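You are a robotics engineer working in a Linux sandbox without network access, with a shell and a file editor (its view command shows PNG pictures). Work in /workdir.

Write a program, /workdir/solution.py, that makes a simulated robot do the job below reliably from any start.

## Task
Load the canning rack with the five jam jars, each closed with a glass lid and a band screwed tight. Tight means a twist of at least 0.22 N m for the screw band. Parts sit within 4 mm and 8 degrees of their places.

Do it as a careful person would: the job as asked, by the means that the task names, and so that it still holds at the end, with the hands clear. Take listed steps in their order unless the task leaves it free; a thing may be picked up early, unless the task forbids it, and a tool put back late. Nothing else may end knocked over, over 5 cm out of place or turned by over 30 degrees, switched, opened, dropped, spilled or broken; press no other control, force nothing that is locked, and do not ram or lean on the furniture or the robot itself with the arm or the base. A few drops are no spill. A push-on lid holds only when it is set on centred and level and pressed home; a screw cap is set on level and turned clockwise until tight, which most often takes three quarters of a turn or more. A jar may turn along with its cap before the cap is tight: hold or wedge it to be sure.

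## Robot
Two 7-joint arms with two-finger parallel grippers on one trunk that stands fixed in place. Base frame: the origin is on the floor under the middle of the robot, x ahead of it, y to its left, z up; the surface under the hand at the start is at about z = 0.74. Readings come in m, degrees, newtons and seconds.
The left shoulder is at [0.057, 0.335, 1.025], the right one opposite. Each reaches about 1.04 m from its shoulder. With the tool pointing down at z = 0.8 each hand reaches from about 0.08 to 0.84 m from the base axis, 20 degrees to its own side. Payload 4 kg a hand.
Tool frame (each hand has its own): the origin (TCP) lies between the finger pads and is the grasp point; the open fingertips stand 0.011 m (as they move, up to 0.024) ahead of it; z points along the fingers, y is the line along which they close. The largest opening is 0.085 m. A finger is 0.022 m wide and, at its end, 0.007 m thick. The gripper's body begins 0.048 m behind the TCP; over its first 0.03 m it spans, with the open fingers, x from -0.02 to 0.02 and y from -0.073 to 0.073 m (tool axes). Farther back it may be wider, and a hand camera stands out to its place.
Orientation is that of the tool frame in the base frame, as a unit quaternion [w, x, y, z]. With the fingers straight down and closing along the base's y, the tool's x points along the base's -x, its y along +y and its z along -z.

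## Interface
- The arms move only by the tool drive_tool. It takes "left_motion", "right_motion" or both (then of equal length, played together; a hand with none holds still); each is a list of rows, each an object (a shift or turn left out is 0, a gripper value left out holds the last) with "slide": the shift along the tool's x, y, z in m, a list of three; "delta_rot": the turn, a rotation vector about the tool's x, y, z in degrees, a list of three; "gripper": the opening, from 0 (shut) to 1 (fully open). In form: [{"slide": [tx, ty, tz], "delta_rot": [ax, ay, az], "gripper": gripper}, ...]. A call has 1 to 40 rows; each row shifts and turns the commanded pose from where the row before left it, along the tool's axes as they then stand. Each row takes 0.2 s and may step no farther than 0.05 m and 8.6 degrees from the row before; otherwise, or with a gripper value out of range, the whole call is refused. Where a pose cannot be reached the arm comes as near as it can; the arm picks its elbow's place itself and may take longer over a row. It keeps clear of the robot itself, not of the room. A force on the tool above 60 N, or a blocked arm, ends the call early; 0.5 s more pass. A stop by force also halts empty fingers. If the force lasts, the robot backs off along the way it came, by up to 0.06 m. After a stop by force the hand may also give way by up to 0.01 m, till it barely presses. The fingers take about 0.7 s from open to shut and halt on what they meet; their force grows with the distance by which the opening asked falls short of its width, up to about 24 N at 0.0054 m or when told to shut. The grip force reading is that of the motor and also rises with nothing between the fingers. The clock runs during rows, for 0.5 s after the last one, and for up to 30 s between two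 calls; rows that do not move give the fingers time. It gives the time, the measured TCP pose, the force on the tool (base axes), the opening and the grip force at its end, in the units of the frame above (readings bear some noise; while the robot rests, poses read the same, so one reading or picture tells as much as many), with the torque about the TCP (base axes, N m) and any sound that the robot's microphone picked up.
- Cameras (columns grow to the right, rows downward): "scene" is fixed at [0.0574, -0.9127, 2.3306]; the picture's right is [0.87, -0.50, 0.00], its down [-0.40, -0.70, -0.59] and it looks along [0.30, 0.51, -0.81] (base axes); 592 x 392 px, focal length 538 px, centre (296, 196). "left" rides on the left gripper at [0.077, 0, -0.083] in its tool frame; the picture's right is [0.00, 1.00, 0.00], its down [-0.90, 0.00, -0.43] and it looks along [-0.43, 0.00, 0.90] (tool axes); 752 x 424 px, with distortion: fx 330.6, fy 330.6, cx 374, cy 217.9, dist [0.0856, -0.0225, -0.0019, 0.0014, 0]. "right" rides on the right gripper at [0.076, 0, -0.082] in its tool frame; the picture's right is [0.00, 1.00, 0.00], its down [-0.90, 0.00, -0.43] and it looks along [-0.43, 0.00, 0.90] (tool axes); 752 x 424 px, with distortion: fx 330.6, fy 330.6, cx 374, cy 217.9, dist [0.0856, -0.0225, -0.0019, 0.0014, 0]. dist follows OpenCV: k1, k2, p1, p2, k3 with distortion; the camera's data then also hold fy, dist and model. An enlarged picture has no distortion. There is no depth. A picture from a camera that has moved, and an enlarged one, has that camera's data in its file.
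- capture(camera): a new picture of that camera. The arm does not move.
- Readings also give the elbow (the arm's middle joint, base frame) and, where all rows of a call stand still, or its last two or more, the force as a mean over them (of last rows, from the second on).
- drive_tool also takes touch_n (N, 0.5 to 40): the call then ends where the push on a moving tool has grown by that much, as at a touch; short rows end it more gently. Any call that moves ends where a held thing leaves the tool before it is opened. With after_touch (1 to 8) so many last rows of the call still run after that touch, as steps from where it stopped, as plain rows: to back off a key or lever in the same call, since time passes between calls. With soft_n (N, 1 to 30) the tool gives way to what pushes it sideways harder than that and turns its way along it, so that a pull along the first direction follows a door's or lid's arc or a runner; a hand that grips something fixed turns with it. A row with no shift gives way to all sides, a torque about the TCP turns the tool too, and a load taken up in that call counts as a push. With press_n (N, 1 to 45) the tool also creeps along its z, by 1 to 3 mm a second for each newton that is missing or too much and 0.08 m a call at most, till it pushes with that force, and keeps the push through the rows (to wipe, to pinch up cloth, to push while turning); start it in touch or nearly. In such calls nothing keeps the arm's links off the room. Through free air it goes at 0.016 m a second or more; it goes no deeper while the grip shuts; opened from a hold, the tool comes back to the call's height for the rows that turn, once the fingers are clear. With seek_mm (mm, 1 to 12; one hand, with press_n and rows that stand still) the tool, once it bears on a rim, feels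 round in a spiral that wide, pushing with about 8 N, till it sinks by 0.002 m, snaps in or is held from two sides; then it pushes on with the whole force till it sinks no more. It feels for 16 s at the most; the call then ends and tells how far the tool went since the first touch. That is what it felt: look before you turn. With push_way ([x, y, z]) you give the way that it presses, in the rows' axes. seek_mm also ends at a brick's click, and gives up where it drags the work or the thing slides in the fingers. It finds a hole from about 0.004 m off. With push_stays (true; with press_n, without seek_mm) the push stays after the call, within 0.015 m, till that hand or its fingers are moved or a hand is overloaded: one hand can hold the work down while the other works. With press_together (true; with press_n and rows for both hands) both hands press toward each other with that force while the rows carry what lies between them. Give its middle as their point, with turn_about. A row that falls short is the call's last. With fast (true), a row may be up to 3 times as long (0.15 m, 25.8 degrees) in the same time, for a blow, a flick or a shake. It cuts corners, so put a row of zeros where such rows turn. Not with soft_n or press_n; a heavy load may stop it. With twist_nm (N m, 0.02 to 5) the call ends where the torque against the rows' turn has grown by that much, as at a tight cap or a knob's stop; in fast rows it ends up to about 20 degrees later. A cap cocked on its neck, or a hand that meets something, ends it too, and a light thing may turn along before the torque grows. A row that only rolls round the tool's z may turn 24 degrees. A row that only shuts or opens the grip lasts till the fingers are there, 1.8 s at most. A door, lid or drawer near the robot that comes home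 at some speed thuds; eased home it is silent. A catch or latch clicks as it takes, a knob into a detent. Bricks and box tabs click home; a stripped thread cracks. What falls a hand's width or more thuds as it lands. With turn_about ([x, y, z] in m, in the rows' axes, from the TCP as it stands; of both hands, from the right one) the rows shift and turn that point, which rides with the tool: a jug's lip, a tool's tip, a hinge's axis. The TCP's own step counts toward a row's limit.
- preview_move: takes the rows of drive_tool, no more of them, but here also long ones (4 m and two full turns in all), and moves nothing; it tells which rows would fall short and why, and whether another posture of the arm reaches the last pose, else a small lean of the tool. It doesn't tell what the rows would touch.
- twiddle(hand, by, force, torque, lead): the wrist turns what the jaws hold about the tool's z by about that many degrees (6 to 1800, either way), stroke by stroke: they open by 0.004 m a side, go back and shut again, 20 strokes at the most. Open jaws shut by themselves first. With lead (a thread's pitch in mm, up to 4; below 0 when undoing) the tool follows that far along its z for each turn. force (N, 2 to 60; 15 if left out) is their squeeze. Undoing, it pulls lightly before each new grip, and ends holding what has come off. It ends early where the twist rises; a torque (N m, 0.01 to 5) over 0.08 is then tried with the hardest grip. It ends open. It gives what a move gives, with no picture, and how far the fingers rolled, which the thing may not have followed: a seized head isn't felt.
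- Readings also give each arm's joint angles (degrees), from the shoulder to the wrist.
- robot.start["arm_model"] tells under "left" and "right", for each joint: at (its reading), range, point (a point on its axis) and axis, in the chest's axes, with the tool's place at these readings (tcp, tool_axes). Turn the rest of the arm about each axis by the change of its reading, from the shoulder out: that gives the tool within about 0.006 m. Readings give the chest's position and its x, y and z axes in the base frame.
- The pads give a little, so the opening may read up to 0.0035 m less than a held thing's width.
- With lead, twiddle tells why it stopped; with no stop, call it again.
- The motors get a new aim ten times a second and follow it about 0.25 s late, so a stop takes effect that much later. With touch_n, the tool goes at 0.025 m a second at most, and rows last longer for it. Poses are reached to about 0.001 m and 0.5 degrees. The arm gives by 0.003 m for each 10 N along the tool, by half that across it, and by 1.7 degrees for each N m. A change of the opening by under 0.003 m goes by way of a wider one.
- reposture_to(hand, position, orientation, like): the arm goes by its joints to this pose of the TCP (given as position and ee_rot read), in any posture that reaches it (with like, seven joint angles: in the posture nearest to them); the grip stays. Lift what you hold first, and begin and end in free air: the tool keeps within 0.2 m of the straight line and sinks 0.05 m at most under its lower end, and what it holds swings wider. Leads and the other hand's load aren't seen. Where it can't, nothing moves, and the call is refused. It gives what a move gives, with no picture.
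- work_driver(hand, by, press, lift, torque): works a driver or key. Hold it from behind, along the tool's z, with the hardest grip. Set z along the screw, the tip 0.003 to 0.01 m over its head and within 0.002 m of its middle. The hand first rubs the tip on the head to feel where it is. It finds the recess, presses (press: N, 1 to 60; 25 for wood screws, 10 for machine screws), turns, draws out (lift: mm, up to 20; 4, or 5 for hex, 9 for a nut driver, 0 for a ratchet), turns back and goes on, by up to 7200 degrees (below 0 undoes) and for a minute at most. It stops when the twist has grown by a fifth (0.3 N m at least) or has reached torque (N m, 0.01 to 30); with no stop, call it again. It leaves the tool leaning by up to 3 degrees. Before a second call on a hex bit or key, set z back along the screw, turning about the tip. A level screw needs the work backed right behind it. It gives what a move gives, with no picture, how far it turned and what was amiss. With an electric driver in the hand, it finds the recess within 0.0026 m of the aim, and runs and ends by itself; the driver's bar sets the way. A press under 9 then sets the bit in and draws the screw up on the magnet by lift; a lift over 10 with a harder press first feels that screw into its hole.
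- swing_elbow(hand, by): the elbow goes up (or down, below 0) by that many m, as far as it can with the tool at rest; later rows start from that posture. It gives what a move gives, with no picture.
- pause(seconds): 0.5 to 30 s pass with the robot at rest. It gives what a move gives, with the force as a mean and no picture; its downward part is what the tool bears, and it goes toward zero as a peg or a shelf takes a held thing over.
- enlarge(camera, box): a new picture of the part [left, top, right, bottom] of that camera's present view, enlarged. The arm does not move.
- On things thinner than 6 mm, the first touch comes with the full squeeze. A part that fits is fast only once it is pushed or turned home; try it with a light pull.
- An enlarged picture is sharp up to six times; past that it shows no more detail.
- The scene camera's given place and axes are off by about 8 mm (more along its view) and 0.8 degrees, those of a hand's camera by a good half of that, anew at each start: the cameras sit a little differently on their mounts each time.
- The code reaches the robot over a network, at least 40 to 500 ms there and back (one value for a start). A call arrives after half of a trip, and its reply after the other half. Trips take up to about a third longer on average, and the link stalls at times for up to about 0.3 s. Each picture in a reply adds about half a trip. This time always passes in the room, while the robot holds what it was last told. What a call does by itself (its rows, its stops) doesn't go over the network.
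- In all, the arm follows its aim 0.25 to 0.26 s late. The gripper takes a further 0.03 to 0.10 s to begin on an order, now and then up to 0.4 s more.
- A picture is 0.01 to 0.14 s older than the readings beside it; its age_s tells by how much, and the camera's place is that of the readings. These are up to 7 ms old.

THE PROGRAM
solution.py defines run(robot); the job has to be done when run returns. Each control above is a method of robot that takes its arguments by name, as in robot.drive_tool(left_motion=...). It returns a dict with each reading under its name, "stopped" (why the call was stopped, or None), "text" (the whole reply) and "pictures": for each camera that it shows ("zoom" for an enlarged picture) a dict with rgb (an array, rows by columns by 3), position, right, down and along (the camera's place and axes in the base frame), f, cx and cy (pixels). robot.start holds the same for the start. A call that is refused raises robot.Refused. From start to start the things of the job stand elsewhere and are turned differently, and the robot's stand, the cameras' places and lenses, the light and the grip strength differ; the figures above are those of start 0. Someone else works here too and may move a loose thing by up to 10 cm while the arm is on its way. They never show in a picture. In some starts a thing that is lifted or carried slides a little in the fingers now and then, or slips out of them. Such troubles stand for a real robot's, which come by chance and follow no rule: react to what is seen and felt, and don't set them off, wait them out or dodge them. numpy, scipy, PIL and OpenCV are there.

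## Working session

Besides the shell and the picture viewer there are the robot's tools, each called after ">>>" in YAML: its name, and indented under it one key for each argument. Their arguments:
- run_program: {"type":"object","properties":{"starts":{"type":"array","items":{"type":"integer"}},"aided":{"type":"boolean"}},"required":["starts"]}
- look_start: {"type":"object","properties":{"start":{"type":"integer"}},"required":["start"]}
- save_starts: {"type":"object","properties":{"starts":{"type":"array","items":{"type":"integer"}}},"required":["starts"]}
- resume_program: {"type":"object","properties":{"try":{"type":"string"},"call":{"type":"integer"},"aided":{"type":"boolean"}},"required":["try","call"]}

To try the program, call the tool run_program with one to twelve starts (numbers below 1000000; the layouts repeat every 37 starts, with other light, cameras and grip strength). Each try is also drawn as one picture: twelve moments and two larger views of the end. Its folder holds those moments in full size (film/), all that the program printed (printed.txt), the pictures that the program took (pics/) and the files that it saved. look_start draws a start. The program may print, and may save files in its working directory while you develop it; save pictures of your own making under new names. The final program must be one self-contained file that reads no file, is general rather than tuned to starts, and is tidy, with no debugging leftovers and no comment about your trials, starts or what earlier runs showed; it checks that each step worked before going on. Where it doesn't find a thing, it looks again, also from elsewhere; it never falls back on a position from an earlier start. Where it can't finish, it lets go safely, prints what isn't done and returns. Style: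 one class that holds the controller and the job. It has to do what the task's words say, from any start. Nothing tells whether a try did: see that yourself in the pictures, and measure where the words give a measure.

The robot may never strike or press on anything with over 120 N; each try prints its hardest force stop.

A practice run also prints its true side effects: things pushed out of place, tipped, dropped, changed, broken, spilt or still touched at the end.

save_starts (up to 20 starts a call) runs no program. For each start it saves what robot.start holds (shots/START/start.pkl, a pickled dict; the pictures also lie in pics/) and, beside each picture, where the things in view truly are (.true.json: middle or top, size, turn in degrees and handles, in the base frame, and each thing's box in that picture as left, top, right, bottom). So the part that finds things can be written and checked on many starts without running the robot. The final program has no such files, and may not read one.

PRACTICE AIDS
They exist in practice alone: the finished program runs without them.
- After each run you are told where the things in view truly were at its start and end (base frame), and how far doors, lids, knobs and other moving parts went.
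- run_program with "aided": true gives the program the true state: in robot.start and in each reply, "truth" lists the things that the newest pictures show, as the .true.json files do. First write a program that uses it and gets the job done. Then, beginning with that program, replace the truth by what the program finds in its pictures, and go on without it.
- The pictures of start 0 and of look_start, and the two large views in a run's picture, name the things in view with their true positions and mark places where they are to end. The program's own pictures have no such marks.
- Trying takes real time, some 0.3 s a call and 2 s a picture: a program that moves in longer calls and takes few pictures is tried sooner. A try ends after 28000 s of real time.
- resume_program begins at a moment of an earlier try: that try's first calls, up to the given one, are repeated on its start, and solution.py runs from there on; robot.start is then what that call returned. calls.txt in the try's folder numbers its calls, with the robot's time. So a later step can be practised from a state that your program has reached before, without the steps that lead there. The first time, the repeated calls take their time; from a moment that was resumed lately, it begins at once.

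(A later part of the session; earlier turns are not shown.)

View /workdir/tmp/last_027.png

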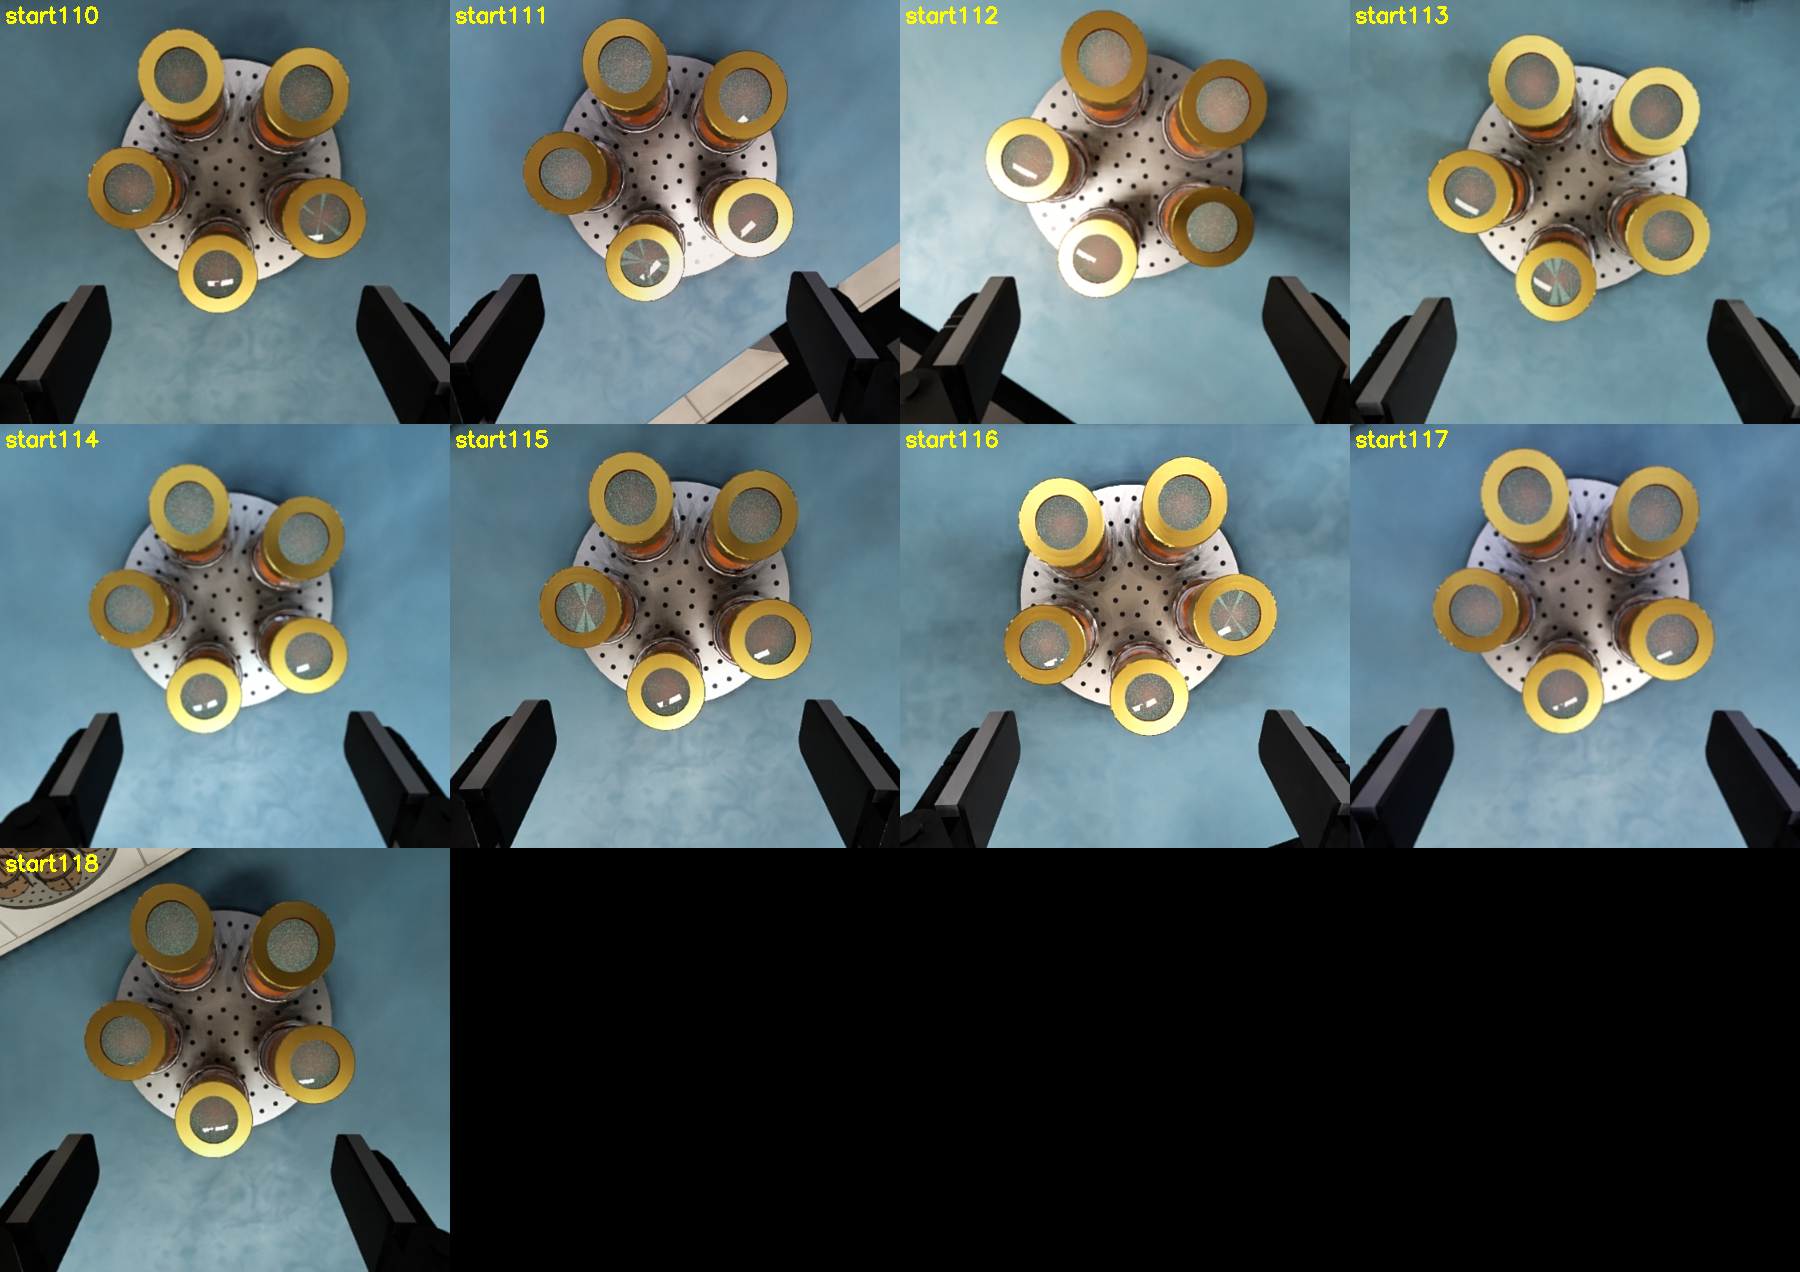

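View /workdir/tmp/around.png

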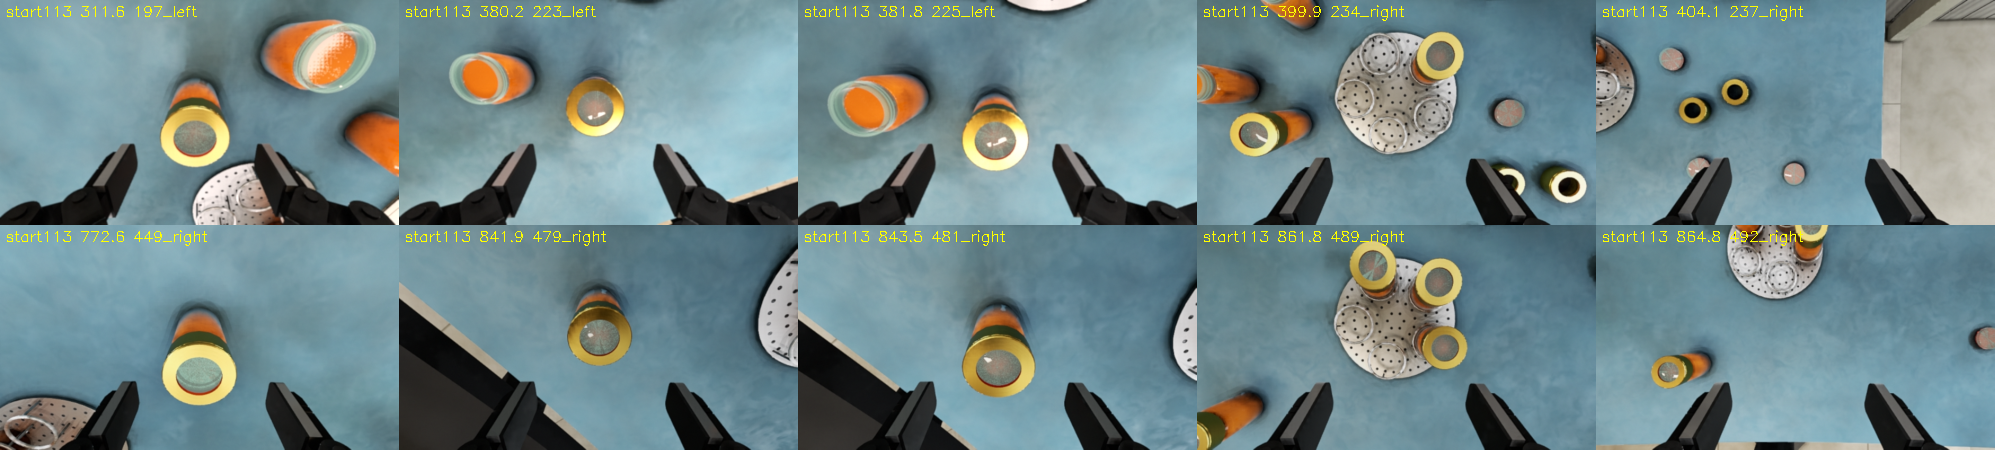

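>>> run_program:
  starts: [119,120,121,122,123,124,125,126]
  aided: false

```text
start 119: the program ran to its end; ended at 1115 s after 554 calls; force stops 0; side effects: none; picture: runs/028_start119/film.png
truly, at the start (base frame, m): canning rack middle [0.636, 0.069, 0.757], turned -86.0 degrees; apricot jam jar middle [0.662, 0.254, 0.783], turned 30.0 degrees; glass jar lid middle [0.766, -0.249, 0.748], turned 87.0 degrees; apricot jam jar middle [0.377, 0.187, 0.783], turned 117.0 degrees; glass jar lid middle [0.515, -0.21, 0.748], turned 32.0 degrees; apricot jam jar middle [0.396, 0.31, 0.783], turned -102.0 degrees; glass jar lid middle [0.377, -0.102, 0.748], turned -124.0 degrees; apricot jam jar middle [0.591, 0.525, 0.783], turned -78.0 degrees; glass jar lid middle [0.616, -0.165, 0.748], turned -161.0 degrees; apricot jam jar middle [0.738, 0.382, 0.783], turned 90.0 degrees; glass jar lid middle [0.784, -0.145, 0.748], turned 176.0 degrees; screw band middle [0.628, -0.36, 0.752], turned 42.0 degrees; screw band middle [0.368, -0.238, 0.752], turned 147.0 degrees; screw band middle [0.493, -0.131, 0.752], turned -86.0 degrees; screw band middle [0.437, 0.018, 0.752], turned -109.0 degrees; screw band middle [0.856, -0.253, 0.752], turned 5.0 degrees
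truly, at the end (base frame, m): canning rack middle [0.636, 0.069, 0.757], turned -86.0 degrees; apricot jam jar middle [0.705, 0.075, 0.788], turned -1.0 degrees; glass jar lid middle [0.582, 0.023, 0.832], turned 46.0 degrees; apricot jam jar middle [0.663, 0.004, 0.788], turned 157.0 degrees; glass jar lid middle [0.662, 0.005, 0.832], turned 96.0 degrees; apricot jam jar middle [0.582, 0.024, 0.788], turned 148.0 degrees; glass jar lid middle [0.706, 0.075, 0.832], turned -109.0 degrees; apricot jam jar middle [0.575, 0.106, 0.788], turned -135.0 degrees; glass jar lid middle [0.651, 0.137, 0.832], turned -136.0 degrees; apricot jam jar middle [0.652, 0.137, 0.788], turned 48.0 degrees; glass jar lid middle [0.575, 0.106, 0.832], turned -155.0 degrees; screw band middle [0.652, 0.137, 0.831], turned 128.0 degrees; screw band middle [0.582, 0.024, 0.831], turned 136.0 degrees; screw band middle [0.663, 0.004, 0.831], turned 16.0 degrees; screw band middle [0.705, 0.075, 0.831], turned -66.0 degrees; screw band middle [0.575, 0.106, 0.831], turned 54.0 degrees
Done: five jars are closed tight and stand in the rack.

start 120: the program ran to its end; ended at 1155 s after 576 calls; force stops 0; side effects: none; picture: runs/028_start120/film.png
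truly, at the start (base frame, m): canning rack middle [0.682, 0.031, 0.757], turned -79.0 degrees; apricot jam jar middle [0.413, 0.274, 0.783], turned 2.0 degrees; glass jar lid middle [0.462, -0.006, 0.748], turned -135.0 degrees; apricot jam jar middle [0.583, 0.221, 0.783], turned 1.0 degrees; glass jar lid middle [0.492, -0.439, 0.748], turned -150.0 degrees; apricot jam jar middle [0.725, 0.5, 0.783], turned 127.0 degrees; glass jar lid middle [0.441, -0.355, 0.748], turned -122.0 degrees; apricot jam jar middle [0.506, 0.08, 0.783], turned -155.0 degrees; glass jar lid middle [0.597, -0.182, 0.748], turned 9.0 degrees; apricot jam jar middle [0.641, 0.311, 0.783], turned 72.0 degrees; glass jar lid middle [0.689, -0.375, 0.748], turned -115.0 degrees; screw band middle [0.838, -0.346, 0.752], turned 4.0 degrees; screw band middle [0.436, -0.197, 0.752], turned 72.0 degrees; screw band middle [0.821, -0.145, 0.752], turned -94.0 degrees; screw band middle [0.615, -0.257, 0.752], turned 177.0 degrees; screw band middle [0.707, -0.178, 0.752], turned -59.0 degrees
truly, at the end (base frame, m): canning rack middle [0.682, 0.031, 0.757], turned -79.0 degrees; apricot jam jar middle [0.691, 0.1, 0.788], turned -14.0 degrees; glass jar lid middle [0.748, 0.042, 0.832], turned -138.0 degrees; apricot jam jar middle [0.716, -0.032, 0.788], turned -28.0 degrees; glass jar lid middle [0.619, 0.058, 0.832], turned -93.0 degrees; apricot jam jar middle [0.619, 0.059, 0.788], turned 77.0 degrees; glass jar lid middle [0.716, -0.032, 0.832], turned -50.0 degrees; apricot jam jar middle [0.749, 0.043, 0.788], turned -168.0 degrees; glass jar lid middle [0.633, -0.022, 0.832], turned -42.0 degrees; apricot jam jar middle [0.634, -0.021, 0.788], turned -44.0 degrees; glass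 jar lid middle [0.692, 0.099, 0.832], turned -67.0 degrees; screw band middle [0.619, 0.059, 0.831], turned 77.0 degrees; screw band middle [0.749, 0.043, 0.831], turned 125.0 degrees; screw band middle [0.634, -0.021, 0.831], turned -180.0 degrees; screw band middle [0.691, 0.1, 0.831], turned -60.0 degrees; screw band middle [0.716, -0.032, 0.831], turned 26.0 degrees
Done: five jars are closed tight and stand in the rack.

start 121: the program ran to its end; ended at 1149 s after 584 calls; force stops 0; side effects: none; picture: runs/028_start121/film.png
truly, at the start (base frame, m): canning rack middle [0.599, 0.166, 0.757], turned -87.0 degrees; apricot jam jar middle [0.501, 0.452, 0.783], turned 2.0 degrees; glass jar lid middle [0.438, -0.289, 0.748], turned -51.0 degrees; apricot jam jar middle [0.622, 0.37, 0.783], turned 8.0 degrees; glass jar lid middle [0.41, 0.194, 0.748], turned -6.0 degrees; apricot jam jar middle [0.702, 0.509, 0.783], turned 115.0 degrees; glass jar lid middle [0.677, -0.351, 0.748], turned 165.0 degrees; apricot jam jar middle [0.45, 0.575, 0.783], turned 121.0 degrees; glass jar lid middle [0.727, -0.018, 0.748], turned -88.0 degrees; apricot jam jar middle [0.46, 0.341, 0.783], turned 107.0 degrees; glass jar lid middle [0.392, 0.104, 0.748], turned -99.0 degrees; screw band middle [0.816, -0.044, 0.752], turned -148.0 degrees; screw band middle [0.698, -0.143, 0.752], turned 52.0 degrees; screw band middle [0.424, -0.095, 0.752], turned 15.0 degrees; screw band middle [0.772, 0.09, 0.752], turned -168.0 degrees; screw band middle [0.6, -0.134, 0.752], turned 105.0 degrees
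truly, at the end (base frame, m): canning rack middle [0.599, 0.166, 0.757], turned -87.0 degrees; apricot jam jar middle [0.617, 0.234, 0.788], turned -60.0 degrees; glass jar lid middle [0.616, 0.234, 0.832], turned -40.0 degrees; apricot jam jar middle [0.67, 0.17, 0.788], turned -109.0 degrees; glass jar lid middle [0.671, 0.171, 0.832], turned -73.0 degrees; apricot jam jar middle [0.544, 0.121, 0.788], turned 14.0 degrees; glass jar lid middle [0.542, 0.203, 0.832], turned -156.0 degrees; apricot jam jar middle [0.541, 0.204, 0.788], turned 47.0 degrees; glass jar lid middle [0.545, 0.121, 0.832], turned -146.0 degrees; apricot jam jar middle [0.623, 0.1, 0.788], turned -62.0 degrees; glass jar lid middle [0.624, 0.099, 0.832], turned 138.0 degrees; screw band middle [0.541, 0.204, 0.831], turned -119.0 degrees; screw band middle [0.617, 0.234, 0.831], turned 111.0 degrees; screw band middle [0.67, 0.17, 0.831], turned -29.0 degrees; screw band middle [0.544, 0.121, 0.831], turned 160.0 degrees; screw band middle [0.623, 0.1, 0.831], turned -132.0 degrees
Done: five jars are closed tight and stand in the rack.

start 122: the program ran to its end; ended at 1056 s after 587 calls; force stops 0; side effects: none; picture: runs/028_start122/film.png
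truly, at the start (base frame, m): canning rack middle [0.637, 0.075, 0.757], turned -99.0 degrees; apricot jam jar middle [0.495, 0.424, 0.783], turned -98.0 degrees; glass jar lid middle [0.431, 0.087, 0.748], turned 12.0 degrees; apricot jam jar middle [0.741, 0.308, 0.783], turned 173.0 degrees; glass jar lid middle [0.434, -0.476, 0.748], turned -176.0 degrees; apricot jam jar middle [0.654, 0.288, 0.783], turned -13.0 degrees; glass jar lid middle [0.361, -0.245, 0.748], turned -123.0 degrees; apricot jam jar middle [0.452, 0.239, 0.783], turned 81.0 degrees; glass jar lid middle [0.557, -0.205, 0.748], turned -47.0 degrees; apricot jam jar middle [0.663, 0.416, 0.783], turned 91.0 degrees; glass jar lid middle [0.567, -0.425, 0.748], turned -44.0 degrees; screw band middle [0.607, -0.113, 0.752], turned -139.0 degrees; screw band middle [0.435, -0.33, 0.752], turned -72.0 degrees; screw band middle [0.392, -0.105, 0.752], turned 9.0 degrees; screw band middle [0.651, -0.274, 0.752], turned 150.0 degrees; screw band middle [0.866, -0.327, 0.752], turned -161.0 degrees
truly, at the end (base frame, m): canning rack middle [0.637, 0.075, 0.757], turned -99.0 degrees; apricot jam jar middle [0.574, 0.042, 0.788], turned 175.0 degrees; glass jar lid middle [0.705, 0.063, 0.832], turned 7.0 degrees; apricot jam jar middle [0.646, 0.005, 0.788], turned 58.0 degrees; glass jar lid middle [0.574, 0.041, 0.832], turned -149.0 degrees; apricot jam jar middle [0.705, 0.063, 0.788], turned -47.0 degrees; glass jar lid middle [0.668, 0.137, 0.832], turned -123.0 degrees; apricot jam jar middle [0.668, 0.136, 0.788], turned 32.0 degrees; glass jar lid middle [0.645, 0.005, 0.832], turned -105.0 degrees; apricot jam jar middle [0.587, 0.123, 0.788], turned 9.0 degrees; glass jar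 lid middle [0.587, 0.122, 0.832], turned -23.0 degrees; screw band middle [0.668, 0.136, 0.831], turned -121.0 degrees; screw band middle [0.646, 0.005, 0.831], turned -71.0 degrees; screw band middle [0.705, 0.063, 0.831], turned 64.0 degrees; screw band middle [0.587, 0.123, 0.831], turned -155.0 degrees; screw band middle [0.574, 0.042, 0.831], turned -145.0 degrees
Done: five jars are closed tight and stand in the rack.

start 123: the program ran to its end; ended at 1523 s after 700 calls; force stops 0; side effects: none; picture: runs/028_start123/film.png
truly, at the start (base frame, m): canning rack middle [0.731, 0.113, 0.757], turned -174.0 degrees; apricot jam jar middle [0.739, 0.406, 0.783], turned 69.0 degrees; glass jar lid middle [0.599, -0.185, 0.748], turned -92.0 degrees; apricot jam jar middle [0.494, 0.269, 0.783], turned -89.0 degrees; glass jar lid middle [0.661, -0.119, 0.748], turned 87.0 degrees; apricot jam jar middle [0.708, 0.551, 0.783], turned 90.0 degrees; glass jar lid middle [0.454, -0.1, 0.748], turned -81.0 degrees; apricot jam jar middle [0.531, 0.125, 0.783], turned 16.0 degrees; glass jar lid middle [0.489, 0.018, 0.748], turned 39.0 degrees; apricot jam jar middle [0.579, 0.445, 0.783], turned -114.0 degrees; glass jar lid middle [0.573, -0.31, 0.748], turned 119.0 degrees; screw band middle [0.898, -0.315, 0.752], turned -172.0 degrees; screw band middle [0.619, -0.423, 0.752], turned -14.0 degrees; screw band middle [0.739, -0.066, 0.752], turned -87.0 degrees; screw band middle [0.753, -0.155, 0.752], turned 96.0 degrees; screw band middle [0.689, -0.285, 0.752], turned 2.0 degrees
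truly, at the end (base frame, m): canning rack middle [0.731, 0.113, 0.757], turned -174.0 degrees; apricot jam jar middle [0.738, 0.043, 0.788], turned 12.0 degrees; glass jar lid middle [0.685, 0.164, 0.832], turned -81.0 degrees; apricot jam jar middle [0.766, 0.172, 0.788], turned 176.0 degrees; glass jar lid middle [0.738, 0.043, 0.832], turned 86.0 degrees; apricot jam jar middle [0.666, 0.084, 0.788], turned -17.0 degrees; glass jar lid middle [0.766, 0.173, 0.832], turned -137.0 degrees; apricot jam jar middle [0.799, 0.099, 0.788], turned -20.0 degrees; glass jar lid middle [0.8, 0.099, 0.832], turned 16.0 degrees; apricot jam jar middle [0.683, 0.164, 0.788], turned -168.0 degrees; glass jar lid middle [0.667, 0.083, 0.832], turned 98.0 degrees; screw band middle [0.666, 0.084, 0.831], turned 177.0 degrees; screw band middle [0.766, 0.172, 0.831], turned 2.0 degrees; screw band middle [0.738, 0.043, 0.831], turned 22.0 degrees; screw band middle [0.683, 0.164, 0.831], turned 145.0 degrees; screw band middle [0.799, 0.099, 0.831], turned 65.0 degrees
At 935.5 s: the band does not go down at the lidded jar
At 1032.4 s: the band does not go down at the lidded jar
Done: five jars are closed tight and stand in the rack.

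start 124: the program ran to its end; ended at 1208 s after 580 calls; force stops 0; side effects: none; picture: runs/028_start124/film.png
truly, at the start (base frame, m): canning rack middle [0.61, 0.027, 0.757], turned -90.0 degrees; apricot jam jar middle [0.434, 0.001, 0.783], turned -78.0 degrees; glass jar lid middle [0.353, -0.352, 0.748], turned 57.0 degrees; apricot jam jar middle [0.835, 0.333, 0.783], turned 31.0 degrees; glass jar lid middle [0.507, -0.393, 0.748], turned 134.0 degrees; apricot jam jar middle [0.551, 0.241, 0.783], turned 105.0 degrees; glass jar lid middle [0.552, -0.213, 0.748], turned -55.0 degrees; apricot jam jar middle [0.771, 0.103, 0.783], turned 7.0 degrees; glass jar lid middle [0.417, -0.107, 0.748], turned 12.0 degrees; apricot jam jar middle [0.687, 0.252, 0.783], turned -102.0 degrees; glass jar lid middle [0.527, -0.129, 0.748], turned -44.0 degrees; screw band middle [0.456, -0.301, 0.752], turned 25.0 degrees; screw band middle [0.651, -0.308, 0.752], turned -52.0 degrees; screw band middle [0.778, -0.13, 0.752], turned 29.0 degrees; screw band middle [0.767, -0.342, 0.752], turned 160.0 degrees; screw band middle [0.622, -0.432, 0.752], turned 145.0 degrees
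truly, at the end (base frame, m): canning rack middle [0.61, 0.027, 0.757], turned -90.0 degrees; apricot jam jar middle [0.68, 0.027, 0.788], turned -103.0 degrees; glass jar lid middle [0.554, -0.014, 0.832], turned 46.0 degrees; apricot jam jar middle [0.553, -0.014, 0.788], turned -80.0 degrees; glass jar lid middle [0.554, 0.067, 0.832], turned 163.0 degrees; apricot jam jar middle [0.631, 0.094, 0.788], turned 73.0 degrees; glass jar lid middle [0.632, -0.04, 0.832], turned -73.0 degrees; apricot jam jar middle [0.553, 0.067, 0.788], turned -49.0 degrees; glass jar lid middle [0.68, 0.025, 0.832], turned -6.0 degrees; apricot jam jar middle [0.631, -0.039, 0.788], turned -178.0 degrees; glass jar lid middle [0.631, 0.094, 0.832], turned -43.0 degrees; screw band middle [0.68, 0.027, 0.831], turned 76.0 degrees; screw band middle [0.631, 0.094, 0.831], turned 24.0 degrees; screw band middle [0.553, -0.014, 0.831], turned 53.0 degrees; screw band middle [0.553, 0.067, 0.831], turned -136.0 degrees; screw band middle [0.631, -0.039, 0.831], turned -168.0 degrees
Done: five jars are closed tight and stand in the rack.

start 125: the program ran to its end; ended at 1198 s after 645 calls; force stops 0; side effects: none; picture: runs/028_start125/film.png
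truly, at the start (base frame, m): canning rack middle [0.641, 0.096, 0.757], turned -91.0 degrees; apricot jam jar middle [0.463, 0.293, 0.783], turned 127.0 degrees; glass jar lid middle [0.562, -0.084, 0.748], turned 25.0 degrees; apricot jam jar middle [0.432, 0.167, 0.783], turned -170.0 degrees; glass jar lid middle [0.48, -0.138, 0.748], turned 179.0 degrees; apricot jam jar middle [0.554, 0.359, 0.783], turned 177.0 degrees; glass jar lid middle [0.546, -0.243, 0.748], turned 10.0 degrees; apricot jam jar middle [0.82, 0.212, 0.783], turned 70.0 degrees; glass jar lid middle [0.471, 0.094, 0.748], turned -1.0 degrees; apricot jam jar middle [0.677, 0.311, 0.783], turned -144.0 degrees; glass jar lid middle [0.866, 0.026, 0.748], turned -68.0 degrees; screw band middle [0.675, -0.358, 0.752], turned -115.0 degrees; screw band middle [0.427, -0.278, 0.752], turned -99.0 degrees; screw band middle [0.855, -0.218, 0.752], turned 6.0 degrees; screw band middle [0.743, -0.168, 0.752], turned -167.0 degrees; screw band middle [0.647, -0.262, 0.752], turned -58.0 degrees
truly, at the end (base frame, m): canning rack middle [0.641, 0.096, 0.757], turned -91.0 degrees; apricot jam jar middle [0.662, 0.028, 0.788], turned 50.0 degrees; glass jar lid middle [0.664, 0.161, 0.832], turned 21.0 degrees; apricot jam jar middle [0.663, 0.161, 0.788], turned 172.0 degrees; glass jar lid middle [0.661, 0.028, 0.832], turned 144.0 degrees; apricot jam jar middle [0.585, 0.136, 0.788], turned 31.0 degrees; glass jar lid middle [0.584, 0.136, 0.832], turned -62.0 degrees; apricot jam jar middle [0.584, 0.054, 0.788], turned 152.0 degrees; glass jar lid middle [0.711, 0.094, 0.832], turned -5.0 degrees; apricot jam jar middle [0.711, 0.095, 0.788], turned -175.0 degrees; glass jar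 lid middle [0.585, 0.054, 0.832], turned 13.0 degrees; screw band middle [0.585, 0.136, 0.831], turned 146.0 degrees; screw band middle [0.711, 0.095, 0.831], turned -33.0 degrees; screw band middle [0.584, 0.054, 0.831], turned -144.0 degrees; screw band middle [0.663, 0.161, 0.831], turned -105.0 degrees; screw band middle [0.662, 0.028, 0.831], turned -45.0 degrees
At 961.1 s: the band does not go down at the lidded jar
Done: five jars are closed tight and stand in the rack.

start 126: the program ran to its end; ended at 1058 s after 546 calls; force stops 0; side effects: none; picture: runs/028_start126/film.png
truly, at the start (base frame, m): canning rack middle [0.615, 0.151, 0.757], turned -180.0 degrees; apricot jam jar middle [0.794, 0.253, 0.783], turned 78.0 degrees; glass jar lid middle [0.545, -0.248, 0.748], turned -166.0 degrees; apricot jam jar middle [0.721, 0.468, 0.783], turned -120.0 degrees; glass jar lid middle [0.436, -0.146, 0.748], turned -103.0 degrees; apricot jam jar middle [0.393, 0.224, 0.783], turned -20.0 degrees; glass jar lid middle [0.709, -0.015, 0.748], turned -9.0 degrees; apricot jam jar middle [0.642, 0.348, 0.783], turned -108.0 degrees; glass jar lid middle [0.819, 0.037, 0.748], turned 123.0 degrees; apricot jam jar middle [0.438, 0.45, 0.783], turned -1.0 degrees; glass jar lid middle [0.462, 0.003, 0.748], turned 108.0 degrees; screw band middle [0.735, -0.133, 0.752], turned 4.0 degrees; screw band middle [0.582, -0.391, 0.752], turned 6.0 degrees; screw band middle [0.834, -0.229, 0.752], turned 157.0 degrees; screw band middle [0.631, -0.103, 0.752], turned 49.0 degrees; screw band middle [0.65, -0.293, 0.752], turned -37.0 degrees
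truly, at the end (base frame, m): canning rack middle [0.615, 0.151, 0.757], turned -180.0 degrees; apricot jam jar middle [0.548, 0.129, 0.788], turned 80.0 degrees; glass jar lid middle [0.614, 0.082, 0.832], turned -157.0 degrees; apricot jam jar middle [0.614, 0.082, 0.788], turned 168.0 degrees; glass jar lid middle [0.655, 0.208, 0.832], turned -116.0 degrees; apricot jam jar middle [0.681, 0.129, 0.788], turned 147.0 degrees; glass jar lid middle [0.572, 0.208, 0.832], turned -170.0 degrees; apricot jam jar middle [0.656, 0.208, 0.788], turned -173.0 degrees; glass jar lid middle [0.547, 0.129, 0.832], turned 121.0 degrees; apricot jam jar middle [0.573, 0.208, 0.788], turned 153.0 degrees; glass jar lid middle [0.68, 0.13, 0.832], turned -65.0 degrees; screw band middle [0.656, 0.208, 0.831], turned 47.0 degrees; screw band middle [0.573, 0.208, 0.831], turned -57.0 degrees; screw band middle [0.548, 0.129, 0.831], turned -103.0 degrees; screw band middle [0.681, 0.129, 0.831], turned -87.0 degrees; screw band middle [0.614, 0.082, 0.831], turned 26.0 degrees
Done: five jars are closed tight and stand in the rack.
```

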